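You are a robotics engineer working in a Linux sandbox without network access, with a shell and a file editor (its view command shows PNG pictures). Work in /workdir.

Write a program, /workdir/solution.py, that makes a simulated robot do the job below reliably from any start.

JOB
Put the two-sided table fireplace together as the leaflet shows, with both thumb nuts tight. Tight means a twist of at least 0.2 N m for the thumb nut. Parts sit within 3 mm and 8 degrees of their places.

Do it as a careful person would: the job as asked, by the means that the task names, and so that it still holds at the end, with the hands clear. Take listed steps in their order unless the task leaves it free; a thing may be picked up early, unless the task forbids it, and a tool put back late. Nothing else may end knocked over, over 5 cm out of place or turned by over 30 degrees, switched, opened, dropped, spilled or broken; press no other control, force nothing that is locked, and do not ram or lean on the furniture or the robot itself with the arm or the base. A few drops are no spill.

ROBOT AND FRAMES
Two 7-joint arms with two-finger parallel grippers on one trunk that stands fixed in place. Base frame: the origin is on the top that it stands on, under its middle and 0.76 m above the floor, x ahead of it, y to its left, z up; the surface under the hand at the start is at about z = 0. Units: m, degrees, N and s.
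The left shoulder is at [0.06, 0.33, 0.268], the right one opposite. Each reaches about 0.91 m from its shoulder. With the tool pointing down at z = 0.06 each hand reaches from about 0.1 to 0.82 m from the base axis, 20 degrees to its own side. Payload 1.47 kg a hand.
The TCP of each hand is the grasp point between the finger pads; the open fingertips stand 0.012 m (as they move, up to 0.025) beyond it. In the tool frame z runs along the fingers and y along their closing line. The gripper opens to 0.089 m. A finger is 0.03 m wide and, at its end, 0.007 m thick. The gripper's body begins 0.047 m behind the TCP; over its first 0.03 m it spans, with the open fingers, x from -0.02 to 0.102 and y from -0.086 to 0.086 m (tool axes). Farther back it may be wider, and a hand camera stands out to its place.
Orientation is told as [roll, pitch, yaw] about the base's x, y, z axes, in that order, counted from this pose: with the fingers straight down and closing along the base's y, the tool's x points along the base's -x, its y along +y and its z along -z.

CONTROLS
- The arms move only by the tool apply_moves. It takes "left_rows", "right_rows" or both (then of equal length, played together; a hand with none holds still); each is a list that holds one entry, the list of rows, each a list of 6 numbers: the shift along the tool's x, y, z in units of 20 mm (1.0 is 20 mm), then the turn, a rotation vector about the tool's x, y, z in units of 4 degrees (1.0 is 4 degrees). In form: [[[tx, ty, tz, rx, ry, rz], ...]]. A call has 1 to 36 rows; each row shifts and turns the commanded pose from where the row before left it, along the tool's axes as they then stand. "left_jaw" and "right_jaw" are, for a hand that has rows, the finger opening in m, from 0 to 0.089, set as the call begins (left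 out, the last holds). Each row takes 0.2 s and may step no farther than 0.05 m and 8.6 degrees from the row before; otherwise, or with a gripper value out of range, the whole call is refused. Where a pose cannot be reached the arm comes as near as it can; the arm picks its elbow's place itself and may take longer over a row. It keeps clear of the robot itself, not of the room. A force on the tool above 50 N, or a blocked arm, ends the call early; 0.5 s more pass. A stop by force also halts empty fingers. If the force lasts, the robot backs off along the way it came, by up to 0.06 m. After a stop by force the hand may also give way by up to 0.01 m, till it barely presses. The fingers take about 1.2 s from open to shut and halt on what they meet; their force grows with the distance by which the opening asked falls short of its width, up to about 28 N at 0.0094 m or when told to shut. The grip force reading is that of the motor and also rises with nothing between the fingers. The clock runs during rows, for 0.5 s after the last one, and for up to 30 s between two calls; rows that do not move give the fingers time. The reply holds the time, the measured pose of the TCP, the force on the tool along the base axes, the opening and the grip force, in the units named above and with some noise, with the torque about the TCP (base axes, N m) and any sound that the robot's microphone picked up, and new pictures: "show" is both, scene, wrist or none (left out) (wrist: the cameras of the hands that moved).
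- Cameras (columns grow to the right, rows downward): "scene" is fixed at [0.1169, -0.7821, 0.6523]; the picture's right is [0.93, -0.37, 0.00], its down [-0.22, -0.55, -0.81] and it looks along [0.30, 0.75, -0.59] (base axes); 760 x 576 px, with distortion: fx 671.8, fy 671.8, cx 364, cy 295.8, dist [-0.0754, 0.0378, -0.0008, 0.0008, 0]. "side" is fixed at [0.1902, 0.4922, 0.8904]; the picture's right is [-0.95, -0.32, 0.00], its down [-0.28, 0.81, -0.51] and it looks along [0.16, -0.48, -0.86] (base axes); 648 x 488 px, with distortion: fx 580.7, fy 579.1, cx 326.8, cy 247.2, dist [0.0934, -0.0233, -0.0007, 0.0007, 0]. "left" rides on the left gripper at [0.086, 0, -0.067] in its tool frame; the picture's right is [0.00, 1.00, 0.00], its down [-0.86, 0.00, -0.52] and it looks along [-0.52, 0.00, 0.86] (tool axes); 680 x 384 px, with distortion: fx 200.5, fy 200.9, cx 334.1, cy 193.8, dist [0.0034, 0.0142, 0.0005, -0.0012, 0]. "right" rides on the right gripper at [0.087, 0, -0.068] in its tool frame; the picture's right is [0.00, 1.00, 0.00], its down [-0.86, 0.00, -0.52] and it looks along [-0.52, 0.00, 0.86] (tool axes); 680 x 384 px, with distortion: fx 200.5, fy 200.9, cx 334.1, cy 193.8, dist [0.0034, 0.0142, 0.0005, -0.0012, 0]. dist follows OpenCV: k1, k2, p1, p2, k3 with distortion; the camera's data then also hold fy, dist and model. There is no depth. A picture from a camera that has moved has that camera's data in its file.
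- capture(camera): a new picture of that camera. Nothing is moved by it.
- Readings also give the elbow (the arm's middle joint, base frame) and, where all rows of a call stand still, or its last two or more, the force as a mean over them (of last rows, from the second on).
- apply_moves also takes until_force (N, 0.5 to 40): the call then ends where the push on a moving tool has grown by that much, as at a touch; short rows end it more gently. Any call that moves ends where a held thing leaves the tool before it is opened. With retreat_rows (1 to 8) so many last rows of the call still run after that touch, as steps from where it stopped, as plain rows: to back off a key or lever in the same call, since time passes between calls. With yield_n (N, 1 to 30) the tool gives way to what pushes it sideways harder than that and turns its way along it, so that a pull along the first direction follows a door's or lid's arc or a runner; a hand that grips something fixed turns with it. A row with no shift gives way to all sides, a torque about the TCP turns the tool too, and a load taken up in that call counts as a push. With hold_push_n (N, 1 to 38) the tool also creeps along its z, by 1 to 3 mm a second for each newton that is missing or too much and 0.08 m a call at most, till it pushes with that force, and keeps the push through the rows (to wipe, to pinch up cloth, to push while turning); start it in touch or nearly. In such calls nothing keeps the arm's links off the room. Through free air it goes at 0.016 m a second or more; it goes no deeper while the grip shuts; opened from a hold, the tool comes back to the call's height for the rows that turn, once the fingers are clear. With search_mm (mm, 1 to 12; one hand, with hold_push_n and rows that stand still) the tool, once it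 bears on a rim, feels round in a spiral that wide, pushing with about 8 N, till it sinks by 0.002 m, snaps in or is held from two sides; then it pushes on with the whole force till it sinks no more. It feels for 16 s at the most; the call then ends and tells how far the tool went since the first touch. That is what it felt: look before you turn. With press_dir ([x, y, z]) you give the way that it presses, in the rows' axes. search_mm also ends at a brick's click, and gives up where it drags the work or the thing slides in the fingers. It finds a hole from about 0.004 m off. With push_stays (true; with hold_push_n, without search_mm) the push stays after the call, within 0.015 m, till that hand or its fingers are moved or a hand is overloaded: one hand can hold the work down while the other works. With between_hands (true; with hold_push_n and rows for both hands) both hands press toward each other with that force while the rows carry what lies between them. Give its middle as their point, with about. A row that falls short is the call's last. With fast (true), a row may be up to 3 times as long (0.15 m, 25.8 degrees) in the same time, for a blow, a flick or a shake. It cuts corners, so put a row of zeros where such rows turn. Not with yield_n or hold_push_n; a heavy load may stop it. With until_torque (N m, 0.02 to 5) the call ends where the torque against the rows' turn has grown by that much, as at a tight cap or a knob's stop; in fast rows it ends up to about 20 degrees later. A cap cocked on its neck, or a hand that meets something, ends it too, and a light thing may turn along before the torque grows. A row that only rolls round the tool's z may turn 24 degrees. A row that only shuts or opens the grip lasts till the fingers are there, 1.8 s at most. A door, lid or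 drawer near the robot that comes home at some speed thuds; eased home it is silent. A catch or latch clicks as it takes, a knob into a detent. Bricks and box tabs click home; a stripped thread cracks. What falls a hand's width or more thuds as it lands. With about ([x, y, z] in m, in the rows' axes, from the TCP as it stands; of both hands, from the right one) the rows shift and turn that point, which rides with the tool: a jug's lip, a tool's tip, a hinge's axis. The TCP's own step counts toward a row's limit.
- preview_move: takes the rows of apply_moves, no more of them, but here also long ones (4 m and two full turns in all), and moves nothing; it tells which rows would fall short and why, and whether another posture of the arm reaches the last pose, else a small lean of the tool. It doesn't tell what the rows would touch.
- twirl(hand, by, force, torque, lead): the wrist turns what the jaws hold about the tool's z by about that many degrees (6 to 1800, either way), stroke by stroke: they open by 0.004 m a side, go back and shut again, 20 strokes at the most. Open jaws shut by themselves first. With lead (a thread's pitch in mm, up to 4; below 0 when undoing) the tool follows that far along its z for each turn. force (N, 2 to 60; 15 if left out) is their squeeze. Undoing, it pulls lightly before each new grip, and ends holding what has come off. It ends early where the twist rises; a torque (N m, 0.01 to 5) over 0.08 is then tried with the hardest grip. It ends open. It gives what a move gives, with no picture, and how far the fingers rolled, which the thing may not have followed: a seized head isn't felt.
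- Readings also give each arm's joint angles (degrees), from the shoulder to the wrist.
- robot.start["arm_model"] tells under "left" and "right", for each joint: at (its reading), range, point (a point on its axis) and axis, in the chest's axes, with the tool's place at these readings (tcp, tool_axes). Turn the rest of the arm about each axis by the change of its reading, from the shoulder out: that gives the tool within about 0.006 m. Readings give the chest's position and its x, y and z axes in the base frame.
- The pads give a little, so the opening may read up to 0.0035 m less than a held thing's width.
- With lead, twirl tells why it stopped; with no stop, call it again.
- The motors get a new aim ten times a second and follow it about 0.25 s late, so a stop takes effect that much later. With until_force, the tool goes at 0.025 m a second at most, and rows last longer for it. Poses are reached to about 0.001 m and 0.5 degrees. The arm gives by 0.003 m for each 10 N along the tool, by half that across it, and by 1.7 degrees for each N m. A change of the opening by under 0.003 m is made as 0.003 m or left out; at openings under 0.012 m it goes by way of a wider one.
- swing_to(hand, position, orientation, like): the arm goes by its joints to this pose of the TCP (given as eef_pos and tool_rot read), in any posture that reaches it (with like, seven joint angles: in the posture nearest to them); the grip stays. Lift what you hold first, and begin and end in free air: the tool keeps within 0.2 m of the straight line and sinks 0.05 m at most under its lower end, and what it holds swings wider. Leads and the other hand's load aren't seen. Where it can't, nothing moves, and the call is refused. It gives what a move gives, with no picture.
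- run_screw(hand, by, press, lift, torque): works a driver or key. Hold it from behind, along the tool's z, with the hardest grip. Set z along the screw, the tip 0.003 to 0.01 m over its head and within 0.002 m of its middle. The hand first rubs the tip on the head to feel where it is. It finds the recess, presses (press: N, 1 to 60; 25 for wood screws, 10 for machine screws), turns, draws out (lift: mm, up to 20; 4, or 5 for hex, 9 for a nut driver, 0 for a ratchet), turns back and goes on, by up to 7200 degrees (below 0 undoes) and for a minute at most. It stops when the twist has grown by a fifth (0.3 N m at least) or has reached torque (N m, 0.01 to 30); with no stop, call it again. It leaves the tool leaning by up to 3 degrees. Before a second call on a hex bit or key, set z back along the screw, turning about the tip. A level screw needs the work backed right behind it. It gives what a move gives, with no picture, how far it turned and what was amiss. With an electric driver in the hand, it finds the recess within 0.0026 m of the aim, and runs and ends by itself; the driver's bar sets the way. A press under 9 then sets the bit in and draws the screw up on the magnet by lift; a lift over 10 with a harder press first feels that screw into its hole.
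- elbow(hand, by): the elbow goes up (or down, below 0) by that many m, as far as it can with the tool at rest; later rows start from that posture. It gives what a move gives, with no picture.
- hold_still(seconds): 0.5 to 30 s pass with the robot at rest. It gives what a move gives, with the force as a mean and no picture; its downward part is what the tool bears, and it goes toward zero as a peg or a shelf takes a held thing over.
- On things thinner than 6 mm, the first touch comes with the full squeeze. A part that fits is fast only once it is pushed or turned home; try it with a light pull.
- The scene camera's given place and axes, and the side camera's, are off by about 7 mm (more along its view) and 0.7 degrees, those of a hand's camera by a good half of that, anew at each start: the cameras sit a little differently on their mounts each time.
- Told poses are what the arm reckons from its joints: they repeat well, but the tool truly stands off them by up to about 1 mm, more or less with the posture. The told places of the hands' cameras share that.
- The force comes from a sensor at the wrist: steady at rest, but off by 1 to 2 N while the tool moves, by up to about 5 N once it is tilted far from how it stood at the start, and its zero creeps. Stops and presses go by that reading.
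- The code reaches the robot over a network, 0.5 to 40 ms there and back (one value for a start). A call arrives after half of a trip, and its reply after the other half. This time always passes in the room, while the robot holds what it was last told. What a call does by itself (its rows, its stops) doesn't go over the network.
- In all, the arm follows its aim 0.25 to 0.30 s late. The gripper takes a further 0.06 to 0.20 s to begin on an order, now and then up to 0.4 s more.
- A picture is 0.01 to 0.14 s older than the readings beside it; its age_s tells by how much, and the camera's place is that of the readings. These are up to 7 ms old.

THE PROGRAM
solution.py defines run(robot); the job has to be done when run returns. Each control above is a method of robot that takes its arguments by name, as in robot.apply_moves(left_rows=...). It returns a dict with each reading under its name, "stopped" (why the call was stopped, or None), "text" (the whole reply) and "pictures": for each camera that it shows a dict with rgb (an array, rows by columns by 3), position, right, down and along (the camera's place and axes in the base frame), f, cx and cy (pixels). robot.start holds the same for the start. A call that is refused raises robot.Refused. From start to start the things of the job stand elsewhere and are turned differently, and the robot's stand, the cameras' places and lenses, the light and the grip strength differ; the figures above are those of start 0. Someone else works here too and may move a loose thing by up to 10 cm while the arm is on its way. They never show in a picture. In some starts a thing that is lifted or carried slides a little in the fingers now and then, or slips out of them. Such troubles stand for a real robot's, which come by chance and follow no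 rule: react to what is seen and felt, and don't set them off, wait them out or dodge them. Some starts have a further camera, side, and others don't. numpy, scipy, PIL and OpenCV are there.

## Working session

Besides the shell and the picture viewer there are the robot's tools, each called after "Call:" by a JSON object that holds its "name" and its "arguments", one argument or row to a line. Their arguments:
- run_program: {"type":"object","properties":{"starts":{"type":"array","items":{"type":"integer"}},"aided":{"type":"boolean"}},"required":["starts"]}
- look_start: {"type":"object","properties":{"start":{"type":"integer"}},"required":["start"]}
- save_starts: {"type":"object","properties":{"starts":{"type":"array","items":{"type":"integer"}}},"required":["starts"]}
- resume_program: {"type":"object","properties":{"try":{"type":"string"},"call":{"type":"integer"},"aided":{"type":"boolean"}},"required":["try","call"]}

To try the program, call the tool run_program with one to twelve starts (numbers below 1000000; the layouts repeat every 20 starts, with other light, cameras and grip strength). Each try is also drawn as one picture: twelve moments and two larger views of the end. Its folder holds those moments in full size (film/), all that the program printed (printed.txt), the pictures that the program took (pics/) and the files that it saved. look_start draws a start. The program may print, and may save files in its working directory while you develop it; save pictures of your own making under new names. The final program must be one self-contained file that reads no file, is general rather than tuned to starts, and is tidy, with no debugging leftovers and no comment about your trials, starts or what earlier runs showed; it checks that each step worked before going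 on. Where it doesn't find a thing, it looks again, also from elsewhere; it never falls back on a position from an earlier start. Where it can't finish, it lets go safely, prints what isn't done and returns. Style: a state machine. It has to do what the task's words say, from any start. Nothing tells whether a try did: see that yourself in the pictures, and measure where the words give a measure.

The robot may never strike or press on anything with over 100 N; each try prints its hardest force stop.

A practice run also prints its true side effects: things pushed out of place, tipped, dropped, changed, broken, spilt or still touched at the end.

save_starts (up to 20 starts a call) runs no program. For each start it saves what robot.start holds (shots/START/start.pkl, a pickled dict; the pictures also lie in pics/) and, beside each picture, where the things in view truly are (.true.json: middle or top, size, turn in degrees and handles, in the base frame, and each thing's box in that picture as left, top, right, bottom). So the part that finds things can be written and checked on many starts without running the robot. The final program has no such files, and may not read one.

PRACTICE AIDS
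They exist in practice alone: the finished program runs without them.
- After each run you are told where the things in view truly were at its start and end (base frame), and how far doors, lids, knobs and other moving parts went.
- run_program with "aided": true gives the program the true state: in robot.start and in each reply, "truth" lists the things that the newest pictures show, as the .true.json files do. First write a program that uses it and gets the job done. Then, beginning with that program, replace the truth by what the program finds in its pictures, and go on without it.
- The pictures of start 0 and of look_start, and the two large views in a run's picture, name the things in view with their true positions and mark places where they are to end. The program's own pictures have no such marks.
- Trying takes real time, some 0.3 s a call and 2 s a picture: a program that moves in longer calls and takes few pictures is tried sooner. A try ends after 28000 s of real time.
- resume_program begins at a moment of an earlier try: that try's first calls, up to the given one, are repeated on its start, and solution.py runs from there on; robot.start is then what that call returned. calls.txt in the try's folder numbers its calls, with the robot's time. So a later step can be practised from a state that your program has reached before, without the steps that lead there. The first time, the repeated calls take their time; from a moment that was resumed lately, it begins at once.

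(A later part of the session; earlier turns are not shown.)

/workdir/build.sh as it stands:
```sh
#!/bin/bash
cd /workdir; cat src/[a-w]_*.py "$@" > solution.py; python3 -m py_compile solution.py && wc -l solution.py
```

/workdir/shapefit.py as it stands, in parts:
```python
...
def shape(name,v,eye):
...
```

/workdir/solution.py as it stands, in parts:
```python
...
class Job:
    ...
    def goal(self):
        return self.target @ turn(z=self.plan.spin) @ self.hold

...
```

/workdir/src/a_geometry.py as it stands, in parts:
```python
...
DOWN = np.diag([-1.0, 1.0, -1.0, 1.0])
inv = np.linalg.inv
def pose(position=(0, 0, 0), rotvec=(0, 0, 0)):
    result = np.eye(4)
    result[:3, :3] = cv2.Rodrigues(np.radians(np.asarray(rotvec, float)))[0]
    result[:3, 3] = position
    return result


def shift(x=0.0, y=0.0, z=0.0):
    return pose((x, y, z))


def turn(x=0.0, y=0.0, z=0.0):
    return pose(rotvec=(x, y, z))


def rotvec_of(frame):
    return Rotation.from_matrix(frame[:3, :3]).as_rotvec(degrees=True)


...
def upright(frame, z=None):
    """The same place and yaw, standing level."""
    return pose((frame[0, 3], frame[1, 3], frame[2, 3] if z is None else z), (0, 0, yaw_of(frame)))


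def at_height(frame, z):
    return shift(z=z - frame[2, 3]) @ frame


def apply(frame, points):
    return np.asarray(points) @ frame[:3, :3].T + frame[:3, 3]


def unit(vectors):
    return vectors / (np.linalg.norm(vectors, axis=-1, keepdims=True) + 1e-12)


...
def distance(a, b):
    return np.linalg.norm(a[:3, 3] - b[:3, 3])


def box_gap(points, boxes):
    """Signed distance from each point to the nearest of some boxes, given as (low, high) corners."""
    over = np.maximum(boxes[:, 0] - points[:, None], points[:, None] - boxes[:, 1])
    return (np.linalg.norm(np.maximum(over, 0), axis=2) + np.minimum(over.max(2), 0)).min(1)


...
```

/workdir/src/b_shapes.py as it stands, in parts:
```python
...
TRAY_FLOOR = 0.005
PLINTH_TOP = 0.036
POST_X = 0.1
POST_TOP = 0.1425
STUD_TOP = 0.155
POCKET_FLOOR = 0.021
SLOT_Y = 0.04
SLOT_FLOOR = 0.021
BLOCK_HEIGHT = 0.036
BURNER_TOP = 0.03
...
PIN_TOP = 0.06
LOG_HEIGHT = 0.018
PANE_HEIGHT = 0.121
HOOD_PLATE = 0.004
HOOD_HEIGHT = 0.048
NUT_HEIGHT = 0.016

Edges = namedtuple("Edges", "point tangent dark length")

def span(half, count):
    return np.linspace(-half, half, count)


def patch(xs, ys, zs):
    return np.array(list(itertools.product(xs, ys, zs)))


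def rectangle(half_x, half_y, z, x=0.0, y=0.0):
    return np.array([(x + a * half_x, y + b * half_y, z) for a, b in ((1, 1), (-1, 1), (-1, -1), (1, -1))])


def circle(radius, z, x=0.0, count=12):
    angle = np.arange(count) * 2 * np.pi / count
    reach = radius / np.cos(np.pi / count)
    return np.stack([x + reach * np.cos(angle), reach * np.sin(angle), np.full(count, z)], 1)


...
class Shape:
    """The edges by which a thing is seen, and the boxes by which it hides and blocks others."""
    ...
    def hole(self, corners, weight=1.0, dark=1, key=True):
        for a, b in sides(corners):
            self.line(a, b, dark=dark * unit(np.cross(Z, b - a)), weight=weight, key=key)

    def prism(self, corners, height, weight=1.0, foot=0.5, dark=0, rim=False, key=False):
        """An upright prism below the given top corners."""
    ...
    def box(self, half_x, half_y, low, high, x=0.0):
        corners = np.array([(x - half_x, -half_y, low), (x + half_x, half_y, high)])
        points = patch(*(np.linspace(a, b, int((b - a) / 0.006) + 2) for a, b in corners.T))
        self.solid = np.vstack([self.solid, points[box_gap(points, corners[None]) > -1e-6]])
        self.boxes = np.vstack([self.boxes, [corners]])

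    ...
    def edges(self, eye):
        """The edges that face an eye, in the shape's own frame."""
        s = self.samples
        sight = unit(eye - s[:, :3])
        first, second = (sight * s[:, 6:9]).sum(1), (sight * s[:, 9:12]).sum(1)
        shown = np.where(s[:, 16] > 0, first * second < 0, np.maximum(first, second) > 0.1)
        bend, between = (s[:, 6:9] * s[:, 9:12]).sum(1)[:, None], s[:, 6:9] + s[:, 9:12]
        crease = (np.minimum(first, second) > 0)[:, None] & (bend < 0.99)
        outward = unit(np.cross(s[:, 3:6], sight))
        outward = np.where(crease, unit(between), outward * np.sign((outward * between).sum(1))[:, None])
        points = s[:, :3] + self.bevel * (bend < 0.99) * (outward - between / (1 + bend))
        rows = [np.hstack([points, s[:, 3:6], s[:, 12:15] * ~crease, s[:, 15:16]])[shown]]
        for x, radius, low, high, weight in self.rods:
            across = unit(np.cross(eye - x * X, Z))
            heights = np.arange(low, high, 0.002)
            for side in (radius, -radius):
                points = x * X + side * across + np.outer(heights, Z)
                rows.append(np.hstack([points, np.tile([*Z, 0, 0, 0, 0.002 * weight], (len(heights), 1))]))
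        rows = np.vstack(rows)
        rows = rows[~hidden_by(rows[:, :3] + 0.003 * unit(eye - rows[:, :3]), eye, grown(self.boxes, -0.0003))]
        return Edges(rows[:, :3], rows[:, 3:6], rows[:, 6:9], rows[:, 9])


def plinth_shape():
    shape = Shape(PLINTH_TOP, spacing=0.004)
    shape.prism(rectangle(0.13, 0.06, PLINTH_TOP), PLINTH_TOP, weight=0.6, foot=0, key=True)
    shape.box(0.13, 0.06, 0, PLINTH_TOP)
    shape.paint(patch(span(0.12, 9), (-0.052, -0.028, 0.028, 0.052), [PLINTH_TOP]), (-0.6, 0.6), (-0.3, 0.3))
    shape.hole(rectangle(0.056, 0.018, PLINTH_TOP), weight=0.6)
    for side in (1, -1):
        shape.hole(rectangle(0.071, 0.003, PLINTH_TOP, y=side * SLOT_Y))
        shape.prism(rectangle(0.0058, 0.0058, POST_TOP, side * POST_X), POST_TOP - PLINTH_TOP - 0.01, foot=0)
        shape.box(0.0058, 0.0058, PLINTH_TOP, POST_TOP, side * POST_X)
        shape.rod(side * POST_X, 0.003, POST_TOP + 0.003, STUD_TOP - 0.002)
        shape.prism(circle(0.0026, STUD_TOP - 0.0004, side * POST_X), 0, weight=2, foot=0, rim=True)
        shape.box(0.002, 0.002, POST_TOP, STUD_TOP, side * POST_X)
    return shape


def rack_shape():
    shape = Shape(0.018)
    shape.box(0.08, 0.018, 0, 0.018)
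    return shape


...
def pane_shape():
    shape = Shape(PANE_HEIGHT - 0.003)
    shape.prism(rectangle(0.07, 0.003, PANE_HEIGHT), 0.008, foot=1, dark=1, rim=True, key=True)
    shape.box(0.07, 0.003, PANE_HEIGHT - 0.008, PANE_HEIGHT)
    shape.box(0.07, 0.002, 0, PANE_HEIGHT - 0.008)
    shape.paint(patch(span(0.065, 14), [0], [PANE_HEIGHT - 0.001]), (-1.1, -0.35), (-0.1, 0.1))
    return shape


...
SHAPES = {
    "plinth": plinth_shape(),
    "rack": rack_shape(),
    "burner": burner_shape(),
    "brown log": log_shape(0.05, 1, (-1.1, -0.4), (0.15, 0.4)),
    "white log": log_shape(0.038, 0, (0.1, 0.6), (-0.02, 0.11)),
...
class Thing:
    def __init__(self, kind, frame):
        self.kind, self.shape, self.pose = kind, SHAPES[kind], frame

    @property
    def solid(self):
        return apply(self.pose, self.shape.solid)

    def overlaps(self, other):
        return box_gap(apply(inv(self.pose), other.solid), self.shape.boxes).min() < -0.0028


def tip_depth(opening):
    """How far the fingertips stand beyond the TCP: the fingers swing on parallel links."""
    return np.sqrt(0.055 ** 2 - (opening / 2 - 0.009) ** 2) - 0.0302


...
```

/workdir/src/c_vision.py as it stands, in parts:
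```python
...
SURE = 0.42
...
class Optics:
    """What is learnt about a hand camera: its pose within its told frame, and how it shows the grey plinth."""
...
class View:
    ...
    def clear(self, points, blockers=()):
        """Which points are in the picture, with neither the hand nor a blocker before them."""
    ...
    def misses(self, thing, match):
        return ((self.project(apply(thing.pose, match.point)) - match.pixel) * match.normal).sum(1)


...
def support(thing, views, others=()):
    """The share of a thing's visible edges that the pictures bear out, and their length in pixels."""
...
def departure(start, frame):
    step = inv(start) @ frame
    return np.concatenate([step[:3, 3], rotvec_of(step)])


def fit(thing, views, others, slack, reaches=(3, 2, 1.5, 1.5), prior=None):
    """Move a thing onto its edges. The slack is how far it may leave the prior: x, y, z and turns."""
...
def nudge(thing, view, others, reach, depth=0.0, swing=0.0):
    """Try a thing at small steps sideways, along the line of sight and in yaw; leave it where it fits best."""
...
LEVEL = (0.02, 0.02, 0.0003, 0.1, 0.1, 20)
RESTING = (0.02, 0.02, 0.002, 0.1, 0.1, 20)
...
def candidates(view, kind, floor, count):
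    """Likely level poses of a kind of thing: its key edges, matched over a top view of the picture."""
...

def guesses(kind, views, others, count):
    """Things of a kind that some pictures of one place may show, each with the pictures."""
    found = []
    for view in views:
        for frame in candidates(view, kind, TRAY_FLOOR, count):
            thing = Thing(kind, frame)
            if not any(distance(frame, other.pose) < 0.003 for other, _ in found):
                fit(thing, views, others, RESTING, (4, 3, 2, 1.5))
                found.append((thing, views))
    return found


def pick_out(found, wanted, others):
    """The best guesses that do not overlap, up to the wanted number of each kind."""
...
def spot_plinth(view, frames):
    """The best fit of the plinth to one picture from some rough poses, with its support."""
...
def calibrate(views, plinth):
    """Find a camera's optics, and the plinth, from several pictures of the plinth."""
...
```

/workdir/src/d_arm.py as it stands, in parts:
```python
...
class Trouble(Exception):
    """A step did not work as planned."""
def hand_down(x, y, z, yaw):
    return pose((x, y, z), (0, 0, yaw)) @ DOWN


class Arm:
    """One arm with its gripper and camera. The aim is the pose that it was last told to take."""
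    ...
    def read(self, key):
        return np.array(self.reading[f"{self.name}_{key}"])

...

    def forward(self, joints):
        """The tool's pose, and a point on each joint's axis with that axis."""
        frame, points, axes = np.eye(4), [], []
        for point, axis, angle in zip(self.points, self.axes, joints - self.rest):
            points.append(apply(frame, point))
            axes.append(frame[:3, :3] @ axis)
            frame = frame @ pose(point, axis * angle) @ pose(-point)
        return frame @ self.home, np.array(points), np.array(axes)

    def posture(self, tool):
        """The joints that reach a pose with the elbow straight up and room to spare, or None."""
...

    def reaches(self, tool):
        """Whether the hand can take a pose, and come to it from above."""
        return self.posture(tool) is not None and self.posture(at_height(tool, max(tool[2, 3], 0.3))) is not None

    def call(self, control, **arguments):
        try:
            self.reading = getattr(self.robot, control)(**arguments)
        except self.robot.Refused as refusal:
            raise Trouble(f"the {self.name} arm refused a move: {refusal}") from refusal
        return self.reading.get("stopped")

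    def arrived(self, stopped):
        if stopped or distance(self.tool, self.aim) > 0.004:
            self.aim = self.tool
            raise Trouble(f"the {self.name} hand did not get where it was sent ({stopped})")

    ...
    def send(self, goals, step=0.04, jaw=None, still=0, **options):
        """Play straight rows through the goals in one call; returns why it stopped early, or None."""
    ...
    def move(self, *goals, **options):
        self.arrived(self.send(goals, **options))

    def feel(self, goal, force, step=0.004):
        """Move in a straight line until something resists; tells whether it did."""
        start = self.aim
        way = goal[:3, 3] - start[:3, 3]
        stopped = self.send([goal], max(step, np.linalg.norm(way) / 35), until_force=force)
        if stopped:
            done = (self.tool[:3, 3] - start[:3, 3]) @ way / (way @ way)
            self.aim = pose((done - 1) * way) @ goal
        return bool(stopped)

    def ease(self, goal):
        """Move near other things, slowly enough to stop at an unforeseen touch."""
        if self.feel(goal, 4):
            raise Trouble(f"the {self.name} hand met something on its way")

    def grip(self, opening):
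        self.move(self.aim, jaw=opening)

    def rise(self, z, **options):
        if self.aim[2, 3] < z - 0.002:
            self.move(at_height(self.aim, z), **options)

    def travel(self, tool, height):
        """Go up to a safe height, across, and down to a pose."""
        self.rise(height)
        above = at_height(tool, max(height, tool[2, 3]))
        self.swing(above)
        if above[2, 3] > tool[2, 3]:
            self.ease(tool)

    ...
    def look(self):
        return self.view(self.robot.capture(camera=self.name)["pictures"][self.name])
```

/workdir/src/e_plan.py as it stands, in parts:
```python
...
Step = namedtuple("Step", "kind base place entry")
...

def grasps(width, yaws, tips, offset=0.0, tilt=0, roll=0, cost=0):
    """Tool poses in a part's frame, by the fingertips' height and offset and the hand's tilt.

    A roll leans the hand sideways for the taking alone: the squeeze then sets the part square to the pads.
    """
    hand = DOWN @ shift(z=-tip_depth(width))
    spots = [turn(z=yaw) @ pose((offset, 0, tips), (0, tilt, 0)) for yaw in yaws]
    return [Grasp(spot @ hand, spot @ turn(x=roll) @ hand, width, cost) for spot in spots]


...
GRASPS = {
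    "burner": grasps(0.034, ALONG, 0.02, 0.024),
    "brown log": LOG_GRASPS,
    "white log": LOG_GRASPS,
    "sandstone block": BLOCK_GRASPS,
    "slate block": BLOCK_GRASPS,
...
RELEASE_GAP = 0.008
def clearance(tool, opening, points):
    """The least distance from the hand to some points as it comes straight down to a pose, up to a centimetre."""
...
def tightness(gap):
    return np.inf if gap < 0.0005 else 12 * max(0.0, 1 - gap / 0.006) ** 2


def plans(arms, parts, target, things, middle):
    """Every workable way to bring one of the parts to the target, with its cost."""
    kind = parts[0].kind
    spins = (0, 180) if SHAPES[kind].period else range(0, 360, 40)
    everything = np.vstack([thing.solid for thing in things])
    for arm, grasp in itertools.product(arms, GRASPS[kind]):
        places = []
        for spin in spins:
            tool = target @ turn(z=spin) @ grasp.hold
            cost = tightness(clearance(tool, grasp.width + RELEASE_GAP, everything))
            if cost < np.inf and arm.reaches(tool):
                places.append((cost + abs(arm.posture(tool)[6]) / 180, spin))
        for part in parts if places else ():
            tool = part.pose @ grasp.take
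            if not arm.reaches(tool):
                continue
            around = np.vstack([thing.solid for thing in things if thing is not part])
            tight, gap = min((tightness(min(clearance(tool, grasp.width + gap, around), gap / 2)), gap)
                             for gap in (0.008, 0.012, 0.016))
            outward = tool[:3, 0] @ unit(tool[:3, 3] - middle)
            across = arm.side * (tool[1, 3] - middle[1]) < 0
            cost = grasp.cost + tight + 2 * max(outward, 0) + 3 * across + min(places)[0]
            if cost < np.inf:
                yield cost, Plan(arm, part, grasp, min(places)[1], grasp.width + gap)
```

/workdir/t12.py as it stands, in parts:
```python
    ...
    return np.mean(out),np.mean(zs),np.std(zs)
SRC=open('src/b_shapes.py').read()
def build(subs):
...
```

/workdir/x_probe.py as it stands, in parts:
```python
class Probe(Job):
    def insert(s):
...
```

View /workdir/v/m.png

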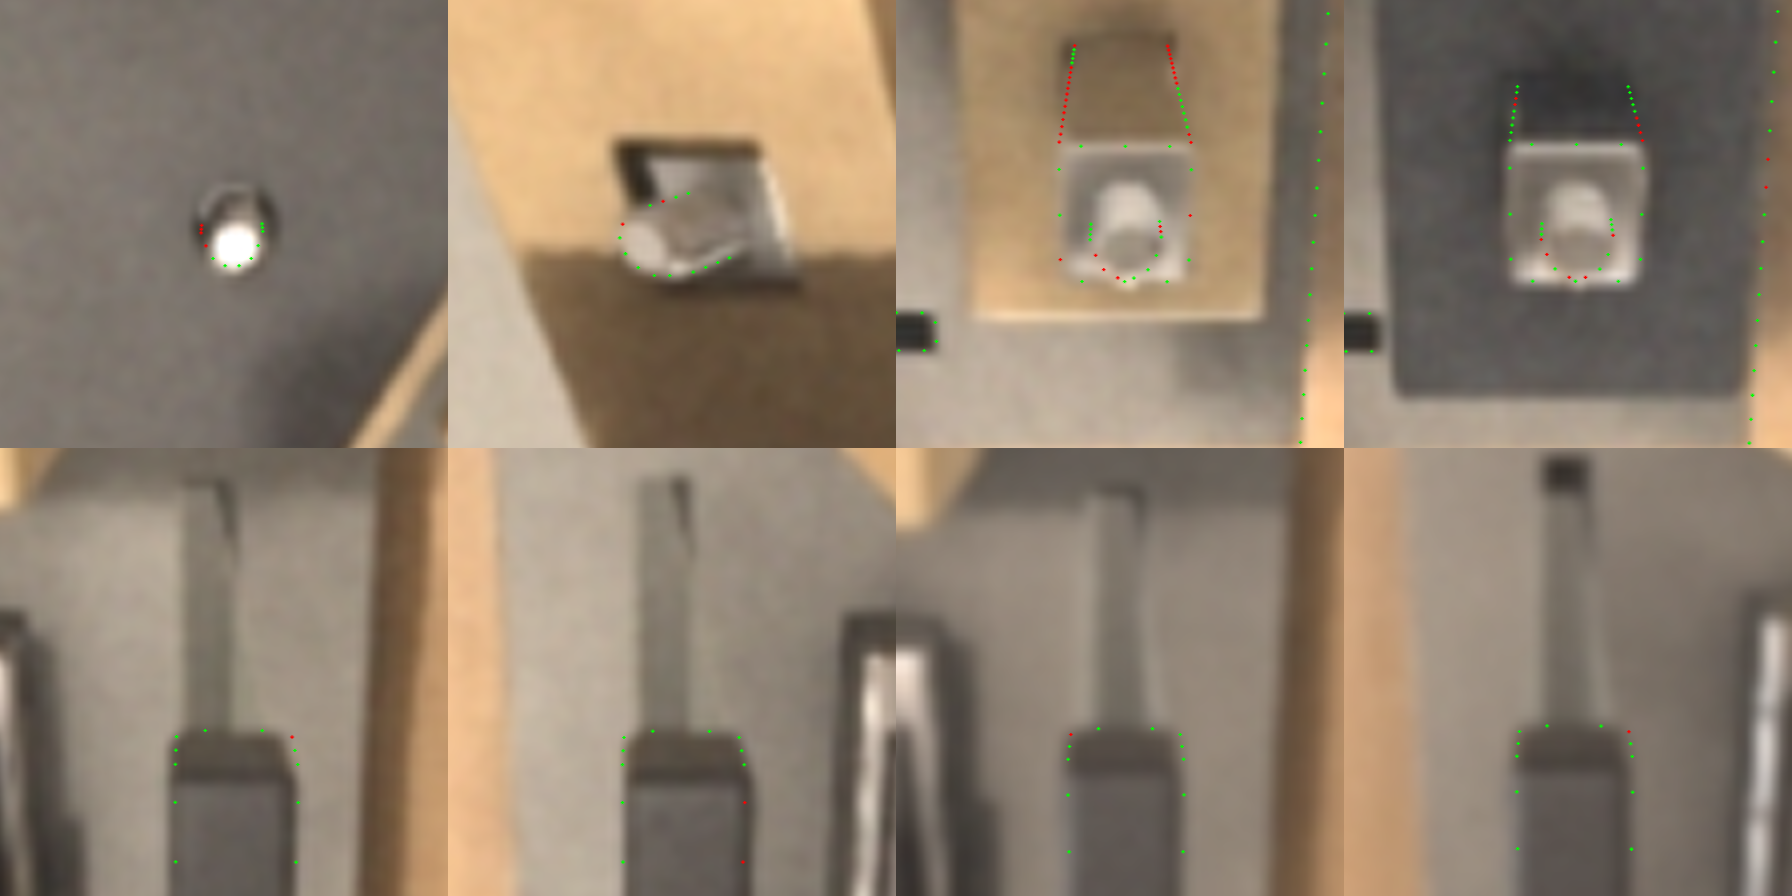

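```bash
cd /workdir && python3 - <<'E'
def edit(f,*pairs):
    s=open(f).read()
    for a,b in pairs:
        assert a in s,(f,a)
        s=s.replace(a,b)
    open(f,'w').write(s)
edit('src/b_shapes.py',
("        shape.prism(circle(0.0026, STUD_TOP - 0.0004, side * POST_X), 0, weight=2, foot=0, rim=True)\n","        shape.hole(circle(0.0025, STUD_TOP - 0.0003, side * POST_X), weight=2, dark=0, key=False)\n"),
("Shape(PANE_HEIGHT - 0.003)","Shape(PANE_HEIGHT - 0.003, bevel=0.001)"),
("rectangle(0.07, 0.003, PANE_HEIGHT), 0.008,","rectangle(0.07, 0.0032, PANE_HEIGHT), 0.0085,"),
("shape.box(0.07, 0.003, PANE_HEIGHT - 0.008, PANE_HEIGHT)","shape.box(0.07, 0.003, PANE_HEIGHT - 0.0085, PANE_HEIGHT)"),
("shape.box(0.07, 0.002, 0, PANE_HEIGHT - 0.008)","shape.box(0.07, 0.002, 0, PANE_HEIGHT - 0.0085)"),
("Shape(0.018)\n    shape.box(0.08, 0.018, 0, 0.018)","Shape(RACK_HEIGHT)\n    shape.box(0.08, 0.018, 0, RACK_HEIGHT)"),
("PANE_HEIGHT = 0.121\n","PANE_HEIGHT = 0.121\nRACK_HEIGHT = 0.018\n"),
("NUT_HEIGHT = 0.016\n","NUT_HEIGHT = 0.016\nTHREAD_PITCH = 0.001\n"))
edit('src/a_geometry.py',
("def apply(frame, points):","""def between(start, goal, share):
    frame = start @ pose(rotvec=share * rotvec_of(inv(start) @ goal))
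    return pose(share * (goal[:3, 3] - start[:3, 3])) @ frame


def apply(frame, points):"""))
edit('src/b_shapes.py',("bend, between = ","bend, middle = "),("unit(between), outward * np.sign((outward * between)","unit(middle), outward * np.sign((outward * middle)"),("(outward - between / (1 + bend))","(outward - middle / (1 + bend))"))
s=open('src/d_arm.py').read()
a=s.index("    def feel("); b=s.index("    def ease(")
s=s[:a]+'''    def feel(self, goal, force, step=0.004):
        """Move in a straight line until something resists; tells whether it did."""
        start = self.aim
        way = goal[:3, 3] - start[:3, 3]
        stopped = self.send([goal], max(step, np.linalg.norm(way) / 35), until_force=force)
        if stopped and "as much as was asked" in stopped:
            self.aim = between(start, goal, (self.tool[:3, 3] - start[:3, 3]) @ way / (way @ way + 1e-9))
            return True
        self.arrived(stopped)
        return False

'''+s[b:]
a=s.index("    def reaches("); b=s.index("    def call(")
s=s[:a]+'''    def reaches(self, tool, height):
        """Whether the hand can take a pose, and come down to it from a height."""
        return self.posture(tool) is not None and self.posture(at_height(tool, height)) is not None

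'''+s[b:]
s=s.replace('''    def forward(self, joints):''','''    @property
    def load(self):
        return np.array([self.read("ft_force"), self.read("moment")])

    def forward(self, joints):''')
s=s.replace('''    def grip(self, opening):''','''    def give_way(self, tare):
        """Shift and turn with the sideways load that has grown since the tare."""
        force, moment = (self.load - tare) * (1, 1, 0)
        spin = np.clip(3 * moment, -1, 1) @ self.aim[:3, :3]
        self.move(pose(np.clip(0.00025 * force, -0.001, 0.001)) @ self.aim @ pose(rotvec=spin))

    def grip(self, opening):''')
open('src/d_arm.py','w').write(s)

s=open('src/e_plan.py').read()
a=s.index('Step = '); b=s.index('def grasps(')
s=s[:a]+'''Step = namedtuple("Step", "kind base place entry gate")
Grasp = namedtuple("Grasp", "hold take width cost")
Plan = namedtuple("Plan", "arm part grasp spin opening")

# Long parts that go into a slot enter with one corner first; this is their half length.
CORNER_FIRST = {"burner": 0.055, "glass pane": 0.07}


def step(kind, base, place, entry, gate=None):
    """A part's pose on the thing it goes on, and how far above that it first overlaps and first fits tightly."""
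    return Step(kind, base, place, entry - place[2, 3], (gate or entry) - place[2, 3])


def leaflet():
    steps = [step("burner", "plinth", shift(z=POCKET_FLOOR), PLINTH_TOP),
             step("brown log", "burner", shift(z=BURNER_TOP), PIN_TOP),
             step("white log", "burner", shift(z=BURNER_TOP + LOG_HEIGHT), PIN_TOP)]
    for level, stone in enumerate(("sandstone block", "slate block", "sandstone block")):
        steps += [step(stone, "plinth", pose((x, 0, PLINTH_TOP + level * BLOCK_HEIGHT), (0, 0, 90)), STUD_TOP, POST_TOP)
                  for x in (POST_X, -POST_X)]
    steps += [step("glass pane", "plinth", shift(y=y, z=SLOT_FLOOR), PLINTH_TOP) for y in (SLOT_Y, -SLOT_Y)]
    hood = PLINTH_TOP + 3 * BLOCK_HEIGHT
    steps.append(step("hood", "plinth", shift(z=hood), STUD_TOP))
    return steps + [step("thumb nut", "plinth", shift(x=x, z=hood + HOOD_PLATE), STUD_TOP) for x in (POST_X, -POST_X)]


def set_down(kind, place):
    """A step that is not in the leaflet: stand a part at a place, a pane in its rack."""
    return Step(kind, None, place, *[RACK_HEIGHT * (kind == "glass pane")] * 2)


'''+s[b:]
a=s.index('def plans(')
s=s[:a]+'''def ceiling_of(things):
    """A height that is clear of some things."""
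    return max(thing.solid[:, 2].max() for thing in things) + 0.025


def plans(arms, parts, target, things):
    """Every workable way to bring one of the parts to the target, with its cost. The plinth is the first thing."""
    kind, middle = parts[0].kind, things[0].pose[:3, 3]
    spins, roll = ((0, 180), 0) if SHAPES[kind].period else (range(0, 360, 40), -100)
    everything = np.vstack([thing.solid for thing in things])
    for arm, grasp in itertools.product(arms, GRASPS[kind]):
        height = ceiling_of(things) + grasp.hold[2, 3]
        places = []
        for spin in spins:
            tool = target @ turn(z=spin) @ grasp.hold
            cost = tightness(clearance(tool, grasp.width + RELEASE_GAP, everything))
            if cost < np.inf and arm.reaches(tool, height):
                places.append((cost + abs(arm.posture(tool)[6] - roll) / 180, spin))
        for part in parts if places else ():
            tool = part.pose @ grasp.take
            if not arm.reaches(tool, height):
                continue
            around = np.vstack([thing.solid for thing in things if thing is not part])
            tight, gap = min((tightness(min(clearance(tool, grasp.width + gap, around), gap / 2)), gap)
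                             for gap in (0.008, 0.012, 0.016))
            outward = tool[:3, 0] @ unit(tool[:3, 3] - middle)
            across = arm.side * (tool[1, 3] - middle[1]) < 0
            cost = grasp.cost + tight + 2 * max(outward, 0) + 3 * across + min(places)[0]
            if cost < np.inf:
                yield cost, Plan(arm, part, grasp, min(places)[1], grasp.width + gap)


def likeliest(misses, lengthwise):
    """The sideways offset that most likely lets a part in, given the offsets at which it was stopped."""
    scale = np.array([lengthwise, 1, 0])
    spots = patch(span(0.005 * lengthwise, 1 + 50 * lengthwise), span(0.005, 51), [0])
    belief = (1 + (spots ** 2).sum(1) / 0.0013 ** 2) ** -2
    for miss in misses:
        belief *= 1 - 0.8 * np.exp(-(((spots - miss) * scale / 0.0006) ** 2).sum(1))
    return spots[cv2.GaussianBlur(belief.reshape(-1, 51), (0, 0), 1.5).argmax()]


'''
open('src/e_plan.py','w').write(s)
E
cat > src/f_job.py <<'E'
# ---------------------------------------------------------------------------------------------
# The job
# ---------------------------------------------------------------------------------------------

# Where a hand looks from: its camera's place ahead of and to its own side of the plinth, its height and yaw.
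PLINTH_VIEWS = ((-0.06, -0.05, 0.21, 10), (0.0, -0.1, 0.3, 90), (0.07, 0.07, 0.21, 180))
LOOKOUTS = (((-0.04, 0.15, 0.26, 90), (0.08, 0.26, 0.26, 180)),
            ((-0.1, 0.0, 0.24, 10), (-0.02, 0.06, 0.24, 170)),
            ((0.0, 0.28, 0.3, 90), (0.0, 0.3, 0.3, 0)))
CAMERA_X = 0.086
IN_HAND = (0.003, 0.001, 0.0015, 0.05, 1.0, 0.5)
NEAR = (0.003, 0.003, 0.001, 0.05, 0.05, 1.0)
CORNER_TILT, CORNER_INSET = 5, 0.004
TIGHTENING_TORQUE = 0.35
MOST_SETBACKS = 8


class Job:
    """The state machine. Each state is a method that returns the next one."""

    def __init__(self, robot):
        self.robot = robot
        self.arms = [Arm(robot, "left"), Arm(robot, "right")]
        self.steps = leaflet()
        self.plinth = None
        self.calibrated, self.parked = set(), set()
        self.loose, self.placed, self.racks = [], [], []
        self.doubted, self.vacated = [], []
        self.step = self.plan = self.hold = self.tare = None
        self.misses = []
        self.slack_nut = False
        self.setbacks = Counter()

    def run(self):
        state = self.find_plinth
        while state:
            state = self.attempt(state)

    def attempt(self, state):
        try:
            return state()
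        except Trouble as trouble:
            print(f"{state.__name__}: {trouble}")
            if state == self.give_up:
                return self.report
            self.setbacks[self.plan and (self.plan.arm.name, id(self.plan.grasp))] += 1
            return self.recover if self.setbacks.total() <= MOST_SETBACKS else self.give_up

    # What is known

    @property
    def assembly(self):
        return [self.plinth] + self.placed

    @property
    def scenery(self):
        """The things that may hide others."""
        return self.assembly + self.loose

    @property
    def things(self):
        return self.scenery + self.racks

    @property
    def ceiling(self):
        held = self.plan.part if self.hold is not None else None
        return ceiling_of([thing for thing in self.things if thing is not held])

    def member(self, kind):
        return next((thing for thing in self.assembly if thing.kind == kind), None)

    def place_of(self, step):
        return self.member(step.base).pose @ step.place if step.base else step.place

    @property
    def seat(self):
        """Where the part at hand is to end."""
        return self.place_of(self.step) @ turn(z=self.plan.spin)

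    @property
    def corner(self):
        """The point of the part at hand that enters first."""
        return -np.sign(self.hold[0, 0]) * CORNER_FIRST.get(self.step.kind, 0) * X

    def poised(self, offset, tilted=False, yaw=0):
        """The tool pose that holds the part with its corner at an offset from its seat."""
        tilt = tilted * CORNER_TILT * np.sign(self.corner[0])
        return self.seat @ pose(self.corner + offset, (0, tilt, yaw)) @ pose(-self.corner) @ self.hold

    def offset(self, tool):
        return apply(inv(self.seat) @ tool @ inv(self.hold), self.corner) - self.corner

    def missing(self):
        return Counter(step.kind for step in self.steps) - Counter(thing.kind for thing in self.placed + self.loose)

    def best_plan(self, parts, target, things):
        options = [(cost + 5 * self.setbacks[plan.arm.name, id(plan.grasp)], plan)
                   for cost, plan in plans(self.arms, parts, target, things)]
        return min(options, key=lambda option: option[0], default=(0, None))[1]

    # Getting about and looking

    def park(self, arm):
        """Take a hand up and out to its own side."""
        if arm.name not in self.parked:
            bearing = np.arcsin(np.clip((arm.side * self.plinth.pose[1, 3] + 0.2) / 0.33, 0, 0.8))
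            x, y = arm.points[0, :2] + 0.33 * np.array([np.cos(bearing), arm.side * np.sin(bearing)])
            arm.travel(hand_down(x, y, 0.42, 90 * arm.side), self.ceiling + 0.05)
            self.parked.add(arm.name)

    def use(self, arm):
        self.park(next(other for other in self.arms if other is not arm))
        self.parked.discard(arm.name)

    def tour(self, arm, stations):
        """Pictures from those of the stations that the hand can reach."""
        self.use(arm)
        views = []
        for ahead, aside, z, yaw in stations:
            eye = self.plinth.pose[:2, 3] + (ahead, arm.side * aside)
            tool = hand_down(*eye, max(z, self.ceiling + 0.025), arm.side * yaw) @ shift(x=-CAMERA_X)
            if arm.posture(tool) is not None:
                arm.travel(tool, self.ceiling + 0.025)
                views.append(arm.look())
        return views

    def see_assembly(self, view):
        """Fit the assembly to a picture by its topmost large part, and search for it if it is not there."""
        anchor = self.member("hood") or self.plinth
        others = [thing for thing in self.scenery if thing is not anchor]
        seen = Thing(anchor.kind, anchor.pose)
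        nudge(seen, view, others, 0.004, swing=1)
        fit(seen, [view], others, NEAR)
        found = support(seen, [view], others)[0] > SURE
        for frame in () if found else candidates(view, anchor.kind, anchor.pose[2, 3], 3):
            seen.pose = frame @ turn(z=180 * (frame[:3, 0] @ anchor.pose[:3, 0] < 0))
            moved = [Thing(t.kind, seen.pose @ inv(anchor.pose) @ t.pose) for t in self.assembly if t is not anchor]
            nudge(seen, view, moved + self.loose, 0.005, swing=2)
            fit(seen, [view], moved + self.loose, LEVEL)
            found = support(seen, [view], moved + self.loose)[0] > 0.55
            if found:
                break
        if found:
            change = seen.pose @ inv(anchor.pose)
            for thing in self.assembly:
                thing.pose = change @ thing.pose
        return found

    def see_held(self, view):
        """Measure where the part sits in the hand, allowing for a slide or a swing between the pads."""
        arm, part = self.plan.arm, self.plan.part
        axes = np.abs(self.hold[:3, :3])
        slack = np.concatenate([axes @ IN_HAND[:3], axes @ IN_HAND[3:]])
        best = 0
        for swing, reach in ((0, 0.002), (0, 0.008), (5, 0.008), (-5, 0.008), (11, 0.008), (-11, 0.008)):
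            seen = Thing(part.kind, arm.tool @ turn(y=swing) @ inv(self.hold))
            nudge(seen, view, (), reach, reach - 0.002)
            fit(seen, [view], (), slack)
            mark = support(seen, [view])[0]
            if mark > best + 0.05:
                best, part.pose = mark, seen.pose
            if best > 0.7:
                break
        if best < SURE:
            raise Trouble(f"the {part.kind} is not seen in the hand")
        self.hold = inv(part.pose) @ arm.tool

    # States: finding things

    def find_plinth(self):
        """Find the plinth roughly, in the first pictures or else from above the table."""
        for ahead in (None, 0.3, 0.4, 0.5):
            found = []
            for arm in self.arms:
                if ahead:
                    arm.travel(hand_down(ahead, 0.15 * arm.side, 0.36, 0), 0.3)
                view = arm.look()
                found.append(spot_plinth(view, candidates(view, "plinth", 0, 3)))
            mark, seen = max(found, key=lambda guess: guess[0])
            if mark > 0.55:
                self.plinth = Thing("plinth", upright(seen.pose, 0) @ turn(z=180 * (seen.pose[0, 1] < 0)))
                return self.learn_optics
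        raise Trouble("the plinth is not found")

    def learn_optics(self):
        for arm in self.arms:
            if arm.name not in self.calibrated:
                aside = 0.02 * self.setbacks.total() * np.array([0, -1, 0.5, 0])
                arm.optics = Optics()
                views = self.tour(arm, PLINTH_VIEWS + aside)
                if len(views) < 2 or not calibrate(views, self.plinth):
                    raise Trouble("the plinth is not seen clearly")
                self.calibrated.add(arm.name)
        return self.survey

    def survey(self):
        """Find the loose parts afresh, looking from more places as long as some are missing."""
        wanted = Counter(step.kind for step in self.steps[len(self.placed):])
        known, found = list(self.loose), []
        for stations in LOOKOUTS:
            for arm in sorted(self.arms, key=lambda arm: arm.name in self.parked):
                views = self.tour(arm, stations)
                for kind, count in wanted.items() if views else ():
                    hints = [thing.pose for thing in known if thing.kind == kind]
                    found += guesses(kind, views, self.assembly, count + 3, hints)
            found = [guess for guess in found if not any(guess[0].resembles(thing) for thing in self.doubted)]
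            self.loose = pick_out(found, wanted, self.assembly)
            if not self.missing():
                break
        self.doubted = []
        self.racks += [Thing("rack", thing.pose) for thing in self.loose if thing.kind == "glass pane"]
        return self.choose

    # States: taking a part

    def choose(self):
        if len(self.placed) == len(self.steps):
            return self.finish
        self.step, self.plan = self.steps[len(self.placed)], None
        parts = [thing for thing in self.loose if thing.kind == self.step.kind]
        if not parts:
            raise Trouble(f"no {self.step.kind} is found")
        if self.step.kind == "hood":
            covered = self.things + [Thing("hood", self.place_of(self.step))]
            covered = [thing for thing in covered if thing not in parts]
            for nut, step in zip([thing for thing in self.loose if thing.kind == "thumb nut"], self.steps[-2:]):
                if not self.best_plan([nut], self.place_of(step), covered) and self.plan_relay([nut], step, covered):
                    return self.approach
        self.plan = self.best_plan(parts, self.place_of(self.step), self.things)
        if not self.plan and not self.plan_relay(parts, self.step, self.things):
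            raise Trouble(f"no way to take the {self.step.kind} is clear")
        return self.approach

    def plan_relay(self, parts, step, later):
        """Plan to move one of the parts to a free place from which it can go on to its seat."""
        front = self.plinth.pose[:3, 3] * (1, 1, 0) - 0.14 * X
        places = self.vacated + [pose(front + y * Y, (0, 0, yaw)) for y in (0, 0.08, -0.08) for yaw in (90, 0)]
        for place in places:
            moved = Thing(step.kind, place)
            if any(moved.crowds(thing) for thing in self.things):
                continue
            if self.best_plan([moved], self.place_of(step), later):
                self.plan = self.best_plan(parts, place, self.things)
                if self.plan:
                    self.step = set_down(step.kind, place)
                    return True
        return False

    def approach(self):
        """Look at the part from above and from close by, with the fingers opened for it."""
        arm, part, grasp, _, opening = self.plan
        self.use(arm)
        arm.travel(at_height(part.pose @ grasp.take, self.ceiling + 0.025), self.ceiling + 0.025)
        views = [arm.look()]
        nudge(part, views[0], self.scenery, 0.006, swing=3)
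        self.confirm(views)
        take = part.pose @ grasp.take
        arm.move(at_height(take, arm.aim[2, 3]), jaw=opening)
        arm.ease(at_height(take, part.solid[:, 2].max() + 0.012 + tip_depth(opening)))
        self.confirm(views + [arm.look()])
        return self.grasp

    def confirm(self, views):
        part = self.plan.part
        fit(part, views, self.scenery, NEAR)
        if support(part, views[-1:], self.scenery)[0] < SURE:
            self.doubted.append(part)
            raise Trouble(f"the {part.kind} is not where it was seen")

    def grasp(self):
        arm, part, grasp = self.plan[:3]
        take = part.pose @ grasp.take
        arm.move(at_height(take, arm.aim[2, 3]))
        if arm.feel(take, 3, 0.003) and arm.tool[2, 3] > take[2, 3] + 0.003:
            raise Trouble(f"the fingers do not get down to the {part.kind}")
        arm.grip(0)
        if abs(arm.opening - grasp.width + 0.0005) > 0.003:
            raise Trouble(f"the fingers did not close on the {part.kind}")
        self.hold = shift(z=arm.tool[2, 3] - take[2, 3]) @ grasp.hold
        self.vacated.insert(0, upright(part.pose))
        self.misses = []
        return self.carry

    # States: placing it

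    def carry(self):
        """Lift the part and bring it to where the camera sees both it and its seat."""
        arm = self.plan.arm
        height = self.ceiling + self.hold[2, 3]
        if arm.aim[2, 3] < height - 0.02:
            arm.move(shift(z=0.02) @ arm.aim, step=0.005)
        above = at_height(self.seat @ self.hold, height)
        sights = [pose(-back * unit(above[:3, 0] * (1, 1, 0))) @ above for back in (0.06, 0.04, 0.02)]
        arm.travel(next((sight for sight in sights if arm.posture(sight) is not None), above), height)
        return self.align

    def align(self):
        """Measure the part in the hand and its seat, from aside and again just above the entry."""
        arm, step = self.plan.arm, self.step
        views = [arm.look()]
        self.see_held(views[0])
        if step.base:
            if not self.see_assembly(views[0]):
                raise Trouble("the assembly is not where it was seen")
            fit(self.member(step.base), views, self.scenery, NEAR)
        around = np.vstack([thing.solid for thing in self.things if thing is not self.plan.part])
        if step.base and clearance(self.poised(0), arm.opening, around) < -0.002:
            raise Trouble(f"the {step.kind} sits badly in the hand")
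        arm.move(at_height(self.poised(0), arm.aim[2, 3]), step=0.02)
        arm.ease(self.poised((step.entry + 0.01) * Z))
        views.append(arm.look())
        self.see_held(views[1])
        if step.base:
            fit(self.member(step.base), views, self.scenery, NEAR)
        self.tare = arm.load
        if not step.gate:
            return self.lower
        return self.start_thread if step.kind == "thumb nut" else self.enter

    def enter(self):
        """Dab at the likeliest spots until the part slips in."""
        arm, step = self.plan.arm, self.step
        inset = -CORNER_INSET * np.sign(self.corner)
        level, margin = step.gate, 0.005
        arm.move(self.poised(inset + (step.entry + 0.01) * Z, True))
        if step.entry > step.gate:
            arm.ease(self.poised((level + margin) * Z))
        for _ in range(16):
            spot = inset + likeliest([apply(inv(self.seat), miss) for miss in self.misses], not inset.any())
            above = self.poised(spot + (level + margin) * Z, True)
            arm.move(at_height(arm.aim, above[2, 3]), above)
            if not arm.feel(self.poised(spot + (level - max(margin, 0.004)) * Z, True), 1.5, 0.0006):
                return self.level_off if inset.any() else self.lower
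            touch = self.offset(arm.tool)
            self.misses.append(apply(self.seat, touch))
            level, margin = touch[2], 0.0015
        raise Trouble(f"the {step.kind} does not go in")

    def level_off(self):
        """With one corner in the slot, slide to the slot's end and let the other corner down."""
        arm = self.plan.arm
        along = np.sign(self.corner)
        for force in (1, 1.5, 2.5):
            arm.feel(self.poised(self.offset(arm.aim) + 0.01 * along, True), force, 0.0005)
            tilted = arm.aim
            if not arm.feel(self.poised(self.offset(tilted) - 0.003 * Z), 3, 0.001):
                return self.lower
            arm.move(tilted)
        raise Trouble(f"the {self.step.kind} does not go in at both ends")

    def lower(self):
        """Take the part down until it rests on its seat, giving way where it binds."""
        arm = self.plan.arm
        seat, last = self.poised(0)[2, 3], np.inf
        for force in (2.5, 3.5, 5, 6, 7, 8, 9, 10):
            near = arm.aim[2, 3] < seat + 0.006
            if near or not arm.feel(at_height(arm.aim, seat + 0.004), force, 0.003):
                if not arm.feel(at_height(arm.aim, seat - 0.009), force, 0.001):
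                    raise Trouble(f"the {self.step.kind} meets no seat")
            short = arm.tool[2, 3] - seat
            if short < 0.002 or last - 0.0005 < short < 0.005:
                return self.release
            last = short
            arm.give_way(self.tare)
        raise Trouble(f"the {self.step.kind} binds on its way down")

    def start_thread(self):
        """Set the nut on its stud and turn it, until a light pull shows that the thread has taken."""
        arm, level = self.plan.arm, self.step.gate
        for _ in range(4):
            spot = likeliest([apply(inv(self.seat), miss) / 2 for miss in self.misses], True) * 2
            arm.move(self.poised(spot + (level + 0.005) * Z))
            if arm.feel(self.poised(spot + (level - 0.005) * Z), 2, 0.0006):
                touch = self.offset(arm.aim)
                helix = [self.poised(touch - (0.0007 + THREAD_PITCH * angle / 360) * Z, yaw=-angle)
                         for angle in np.arange(0, 200, 7.5)]
                arm.move(*helix, until_torque=0.15)
                if arm.feel(shift(z=0.004) @ arm.aim, 4, 0.0003):
                    return self.release
                arm.move(self.poised(spot + (level + 0.005) * Z, yaw=-100))
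            self.misses.append(apply(self.seat, spot))
        raise Trouble("the thumb nut does not take the thread")

    def release(self):
        arm, part, grasp = self.plan[:3]
        arm.grip(grasp.width + RELEASE_GAP)
        threaded = self.step.base and part.kind == "thumb nut"
        part.pose, self.hold = self.seat, None
        if self.step.base:
            self.loose.remove(part)
            self.placed.append(part)
        if threaded:
            self.slack_nut = True
            return self.tighten
        return self.verify

    def tighten(self):
        """Run the nut down its stud and tighten it."""
        arm, nut = self.plan.arm, self.plan.part
        for _ in range(6):
            grip = at_height(upright(arm.aim @ DOWN), 0) @ DOWN
            grip[:3, 3] = nut.pose[:3, 3] + (self.plan.grasp.hold[2, 3] + 0.003) * Z
            arm.move(at_height(grip, arm.aim[2, 3]))
            arm.ease(grip)
            stopped = arm.call("twirl", hand=arm.name, by=1800, force=20, torque=TIGHTENING_TORQUE,
                               lead=1000 * THREAD_PITCH)
            arm.aim = arm.tool
            if stopped and "torque asked" in stopped:
                self.slack_nut = False
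                return self.verify
        raise Trouble("the thumb nut does not get tight")

    def verify(self):
        """Draw the hand back and see that the part is at its place."""
        arm, part = self.plan.arm, self.plan.part
        arm.ease(shift(z=0.03) @ arm.aim)
        arm.rise(self.ceiling + 0.025)
        view = arm.look()
        seen = Thing(part.kind, part.pose)
        others = [thing for thing in self.scenery if thing is not part]
        nudge(seen, view, others, 0.004)
        fit(seen, [view], others, NEAR)
        self.robot.note("verify", support(seen, [view], others), departure(part.pose, seen.pose))
        if self.step.base:
            self.setbacks.clear()
        return self.choose

    # States: setbacks and the end

    def recover(self):
        """Get the hand clear, then go on from what is still certain."""
        if len(self.calibrated) < len(self.arms):
            return self.find_plinth
        if not self.plan:
            return self.survey
        arm, part, grasp = self.plan[:3]
        if self.hold is not None and arm.opening < grasp.width - 0.004:
            self.hold = None
        if self.hold is None:
            arm.grip(min(arm.opening, grasp.width) + RELEASE_GAP)
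        height = self.ceiling + (0.025 if self.hold is None else self.hold[2, 3])
        if arm.aim[2, 3] < height - 0.002 and arm.feel(at_height(arm.aim, height), 12):
            arm.give_way(np.zeros((2, 3)) if self.tare is None else self.tare)
            raise Trouble("the hand is caught")
        if self.slack_nut:
            return self.tighten
        if self.hold is None:
            return self.survey
        if self.setbacks[arm.name, id(grasp)] % 3 == 0 and self.step.base:
            self.put_back()
        return self.carry

    def put_back(self):
        self.step = set_down(self.plan.part.kind, self.vacated[0])
        self.plan, self.misses = self.plan._replace(spin=0), []

    def give_up(self):
        """Stand a part that is still in the hand on whatever lies under it, and get the hands clear."""
        if self.hold is not None:
            arm = self.plan.arm
            self.put_back()
            self.carry()
            arm.move(at_height(self.poised(0), arm.aim[2, 3]))
            arm.feel(self.poised(-0.01 * Z), 3)
            self.release()
        return self.finish if self.plinth else self.report

    def finish(self):
        for arm in self.arms:
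            self.park(arm)
        return self.report

    def report(self):
        left = [f"place the {step.kind}" for step in self.steps[len(self.placed):]]
        left = ["tighten the thumb nut"] * self.slack_nut + left
        print("Not done: " + ", ".join(left) if left else "The fireplace is put together and both nuts are tight.")


E
python3 - <<'E'
def edit(f,*pairs):
    s=open(f).read()
    for a,b in pairs:
        assert a in s,(f,a)
        s=s.replace(a,b)
    open(f,'w').write(s)
edit('/workdir/src/b_shapes.py',('''        return box_gap(apply(inv(self.pose), other.solid), self.shape.boxes).min() < -0.0028
''','''        return self.gap(other) < -0.0028

    def crowds(self, other):
        return min(self.gap(other), other.gap(self)) < 0.012

    def resembles(self, other):
        return self.kind == other.kind and distance(self.pose, other.pose) < 0.008
'''),('''    def overlaps(self, other):''','''    def gap(self, other):
        return box_gap(apply(inv(self.pose), other.solid), self.shape.boxes).min()

    def overlaps(self, other):'''))
edit('/workdir/src/c_vision.py',('''def guesses(kind, views, others, count):
    """Things of a kind that some pictures of one place may show, each with the pictures."""
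    found = []
    for view in views:
        for frame in candidates(view, kind, TRAY_FLOOR, count):
            thing = Thing(kind, frame)
            if not any(distance(frame, other.pose) < 0.003 for other, _ in found):
                fit(thing, views, others, RESTING, (4, 3, 2, 1.5))
                found.append((thing, views))
    return found''','''def guesses(kind, views, others, count, hints):
    """Things of a kind that some pictures of one place may show, each with the pictures."""
    found = []
    for frame in hints + [frame for view in views for frame in candidates(view, kind, TRAY_FLOOR, count)]:
        thing = Thing(kind, frame)
        if not any(distance(frame, other.pose) < 0.003 for other, _ in found):
            fit(thing, views, others, RESTING, (4, 3, 2, 1.5))
            found.append((thing, views))
    return found'''))
E
cat > x_rec.py <<'E'
# ---- dev recorder
import pickle, time, traceback
class Rec:
    def __init__(s,robot): s.r=robot; s.start=robot.start; s.Refused=robot.Refused; s.log=[]; s.job=None; s.state=''; s.n=0
    def note(s,*a): s.log.append(dict(n=s.n,call='note',state=s.state,step=len(s.job.placed),note=a))
    def __getattr__(s,name):
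        def call(**a):
            r=getattr(s.r,name)(**a); s.n+=1; j=s.job
            e=dict(n=s.n,call=name,args=a,state=s.state,step=len(j.placed),reply={k:v for k,v in r.items() if k not in('arm_model','text')})
            if j.hold is not None and j.step:
                try: e['off']=j.offset(tool_now(r,j.plan.arm.name))
                except Exception: pass
            if name=='capture':
                arm=[x for x in j.arms if x.name==a['camera']][0]
                e.update(hand=arm.name,tool=arm.tool,opening=arm.opening,mount=arm.optics.mount,grey=arm.optics.grey,hold=j.hold,part=j.plan and j.plan.part.kind,things=[(t.kind,t.pose) for t in j.scenery if t],grasp=j.plan and j.plan.grasp.hold)
            s.log.append(e); return r
        return call
def tool_now(r,h): return pose(r[h+'_eef_pos'],Rotation.from_euler('xyz',r[h+'_tool_rot'],degrees=True).as_rotvec(degrees=True))@DOWN
def mm(T): return np.round(T[:3,3]*1000,1).tolist()+np.round(rotvec_of(T),1).tolist()
def snapshot(j):
    d={k:v for k,v in j.__dict__.items() if k not in('robot','arms','steps','plan','step','setbacks')}
    def enc(v):
        if isinstance(v,Thing): return ('T',v.kind,v.pose)
        if isinstance(v,list): return [enc(x) for x in v]
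        if isinstance(v,set): return set(v)
        return v
    return dict(d={k:enc(v) for k,v in d.items()},arms=[(a.optics.mount,a.optics.grey,a.aim) for a in j.arms])
def restore(j,path,n):
    S=pickle.load(open(path,'rb'))[n]
    def dec(v):
        if isinstance(v,tuple) and len(v)==3 and isinstance(v[0],str) and v[0]=='T': return Thing(v[1],v[2])
        if isinstance(v,list): return [dec(x) for x in v]
        return v
    for k,v in S['d'].items(): setattr(j,k,dec(v))
    j.calibrated={'left','right'}
    for a,(m,g,aim) in zip(j.arms,S['arms']): a.optics.mount,a.optics.grey,a.aim=m,g,aim
def drive(robot,cls,resume=None):
    rec=Rec(robot); snaps={}
    if resume:
        rec.start=dict(pickle.load(open('/workdir/shots/0/start.pkl','rb')),**robot.start) if 'arm_model' not in robot.start else robot.start
    j=cls(rec); rec.job=j; state=j.find_plinth
    if resume: restore(j,f'/workdir/runs/{resume[0]}/snaps.pkl',resume[1]); state=j.choose; rec.n=resume[1]
    try:
        while state:
            rec.state=state.__name__
            if rec.state=='choose': snaps[rec.n]=snapshot(j)
            if rec.state=='recover': print(f'  [{rec.n}] step {len(j.placed)}')
            rec.note('state',rec.state,j.plan and (j.plan.arm.name,j.plan.part.kind,j.plan.grasp.hold),j.hold,time.process_time())
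            state=j.attempt(state)
    except Exception: print(traceback.format_exc()[-700:])
    pickle.dump(rec.log,open('log.pkl','wb')); pickle.dump(snaps,open('snaps.pkl','wb'))
E
cat > x_run.py <<'E'
def run(robot): drive(robot,Job)
E
cat > x_nut.py <<'E'
class Nut(Job):
    def start_thread(s):
        a,level=s.plan.arm,s.step.gate; rel=lambda: np.round(s.offset(a.tool)*1e3,1).tolist()
        print('j7',a.read('joint angles')[6],'hold',mm(s.hold))
        for ax in (X,Y):
            out=[]
            for d in (-4,-3,-2,-1,0,1,2,3,4):
                spot=ax*d/1e3; up=s.poised(spot+(level+.003)*Z); a.move(at_height(a.aim,up[2,3]),up)
                a.feel(s.poised(spot+(level-.005)*Z),2,.0006); out.append(rel())
            print(out)
        for d in (3,2.2,1.5,.8,0):
            spot=X*d/1e3; up=s.poised(spot+(level+.003)*Z); a.move(at_height(a.aim,up[2,3]),up)
            a.feel(s.poised(spot+(level-.005)*Z),2,.0006); touch=s.offset(a.aim); r0=rel()
            helix=[s.poised(touch-(.0007+.001*an/360)*Z,yaw=-an) for an in np.arange(0,200,7.5)]
            st=a.send(helix,until_torque=.15); r1=rel(); l1=np.round(a.load-s.tare,2).tolist()
            held=a.feel(shift(z=.004)@a.aim,4,.0003); print(d,r0,r1,l1,st,held,rel(),np.round(a.load-s.tare,2).tolist())
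            if held: return s.release
            a.move(s.poised(spot+(level+.004)*Z,yaw=-100)); a.move(s.poised(spot+(level+.004)*Z))
        return s.report
    def verify(s):
        a=s.plan.arm
        print([(e['reply']['fingers rolled'],e['reply']['strokes'],e['reply']['stopped'],e['reply'][a.name+'_eef_pos']) for e in s.robot.log if e['call']=='twirl'])
        a.grip(0); t0=a.tool; m0=a.load[1]
        for k in range(6):
            a.send([a.aim@turn(z=.6)],still=2); print(round(rotvec_of(inv(t0)@a.tool)[2],1),round((a.load[1]-m0)[2],2),end='; ')
            if abs((a.load[1]-m0)[2])>.28: break
        a.grip(.036); Job.verify(s); print(s.robot.log[-1]['note']); return s.report
def run(robot): drive(robot,Nut,('007_start0',417))
E
./build.sh x_rec.py x_nut.py; python3 -c "
import pickle;print(list(pickle.load(open('runs/007_start0/snaps.pkl','rb'))))"; sed -n 415,419p runs/007_start0/calls.txt | cut -c1-150
```

```text
1546 solution.py
[23, 54, 83, 113, 143, 171, 199, 239, 273, 312, 343, 389, 417, 438]
415 591.1 s apply_moves
416 592.3 s apply_moves
417 593.0 s apply_moves
418 599.9 s swing_to
419 599.9 s capture
```

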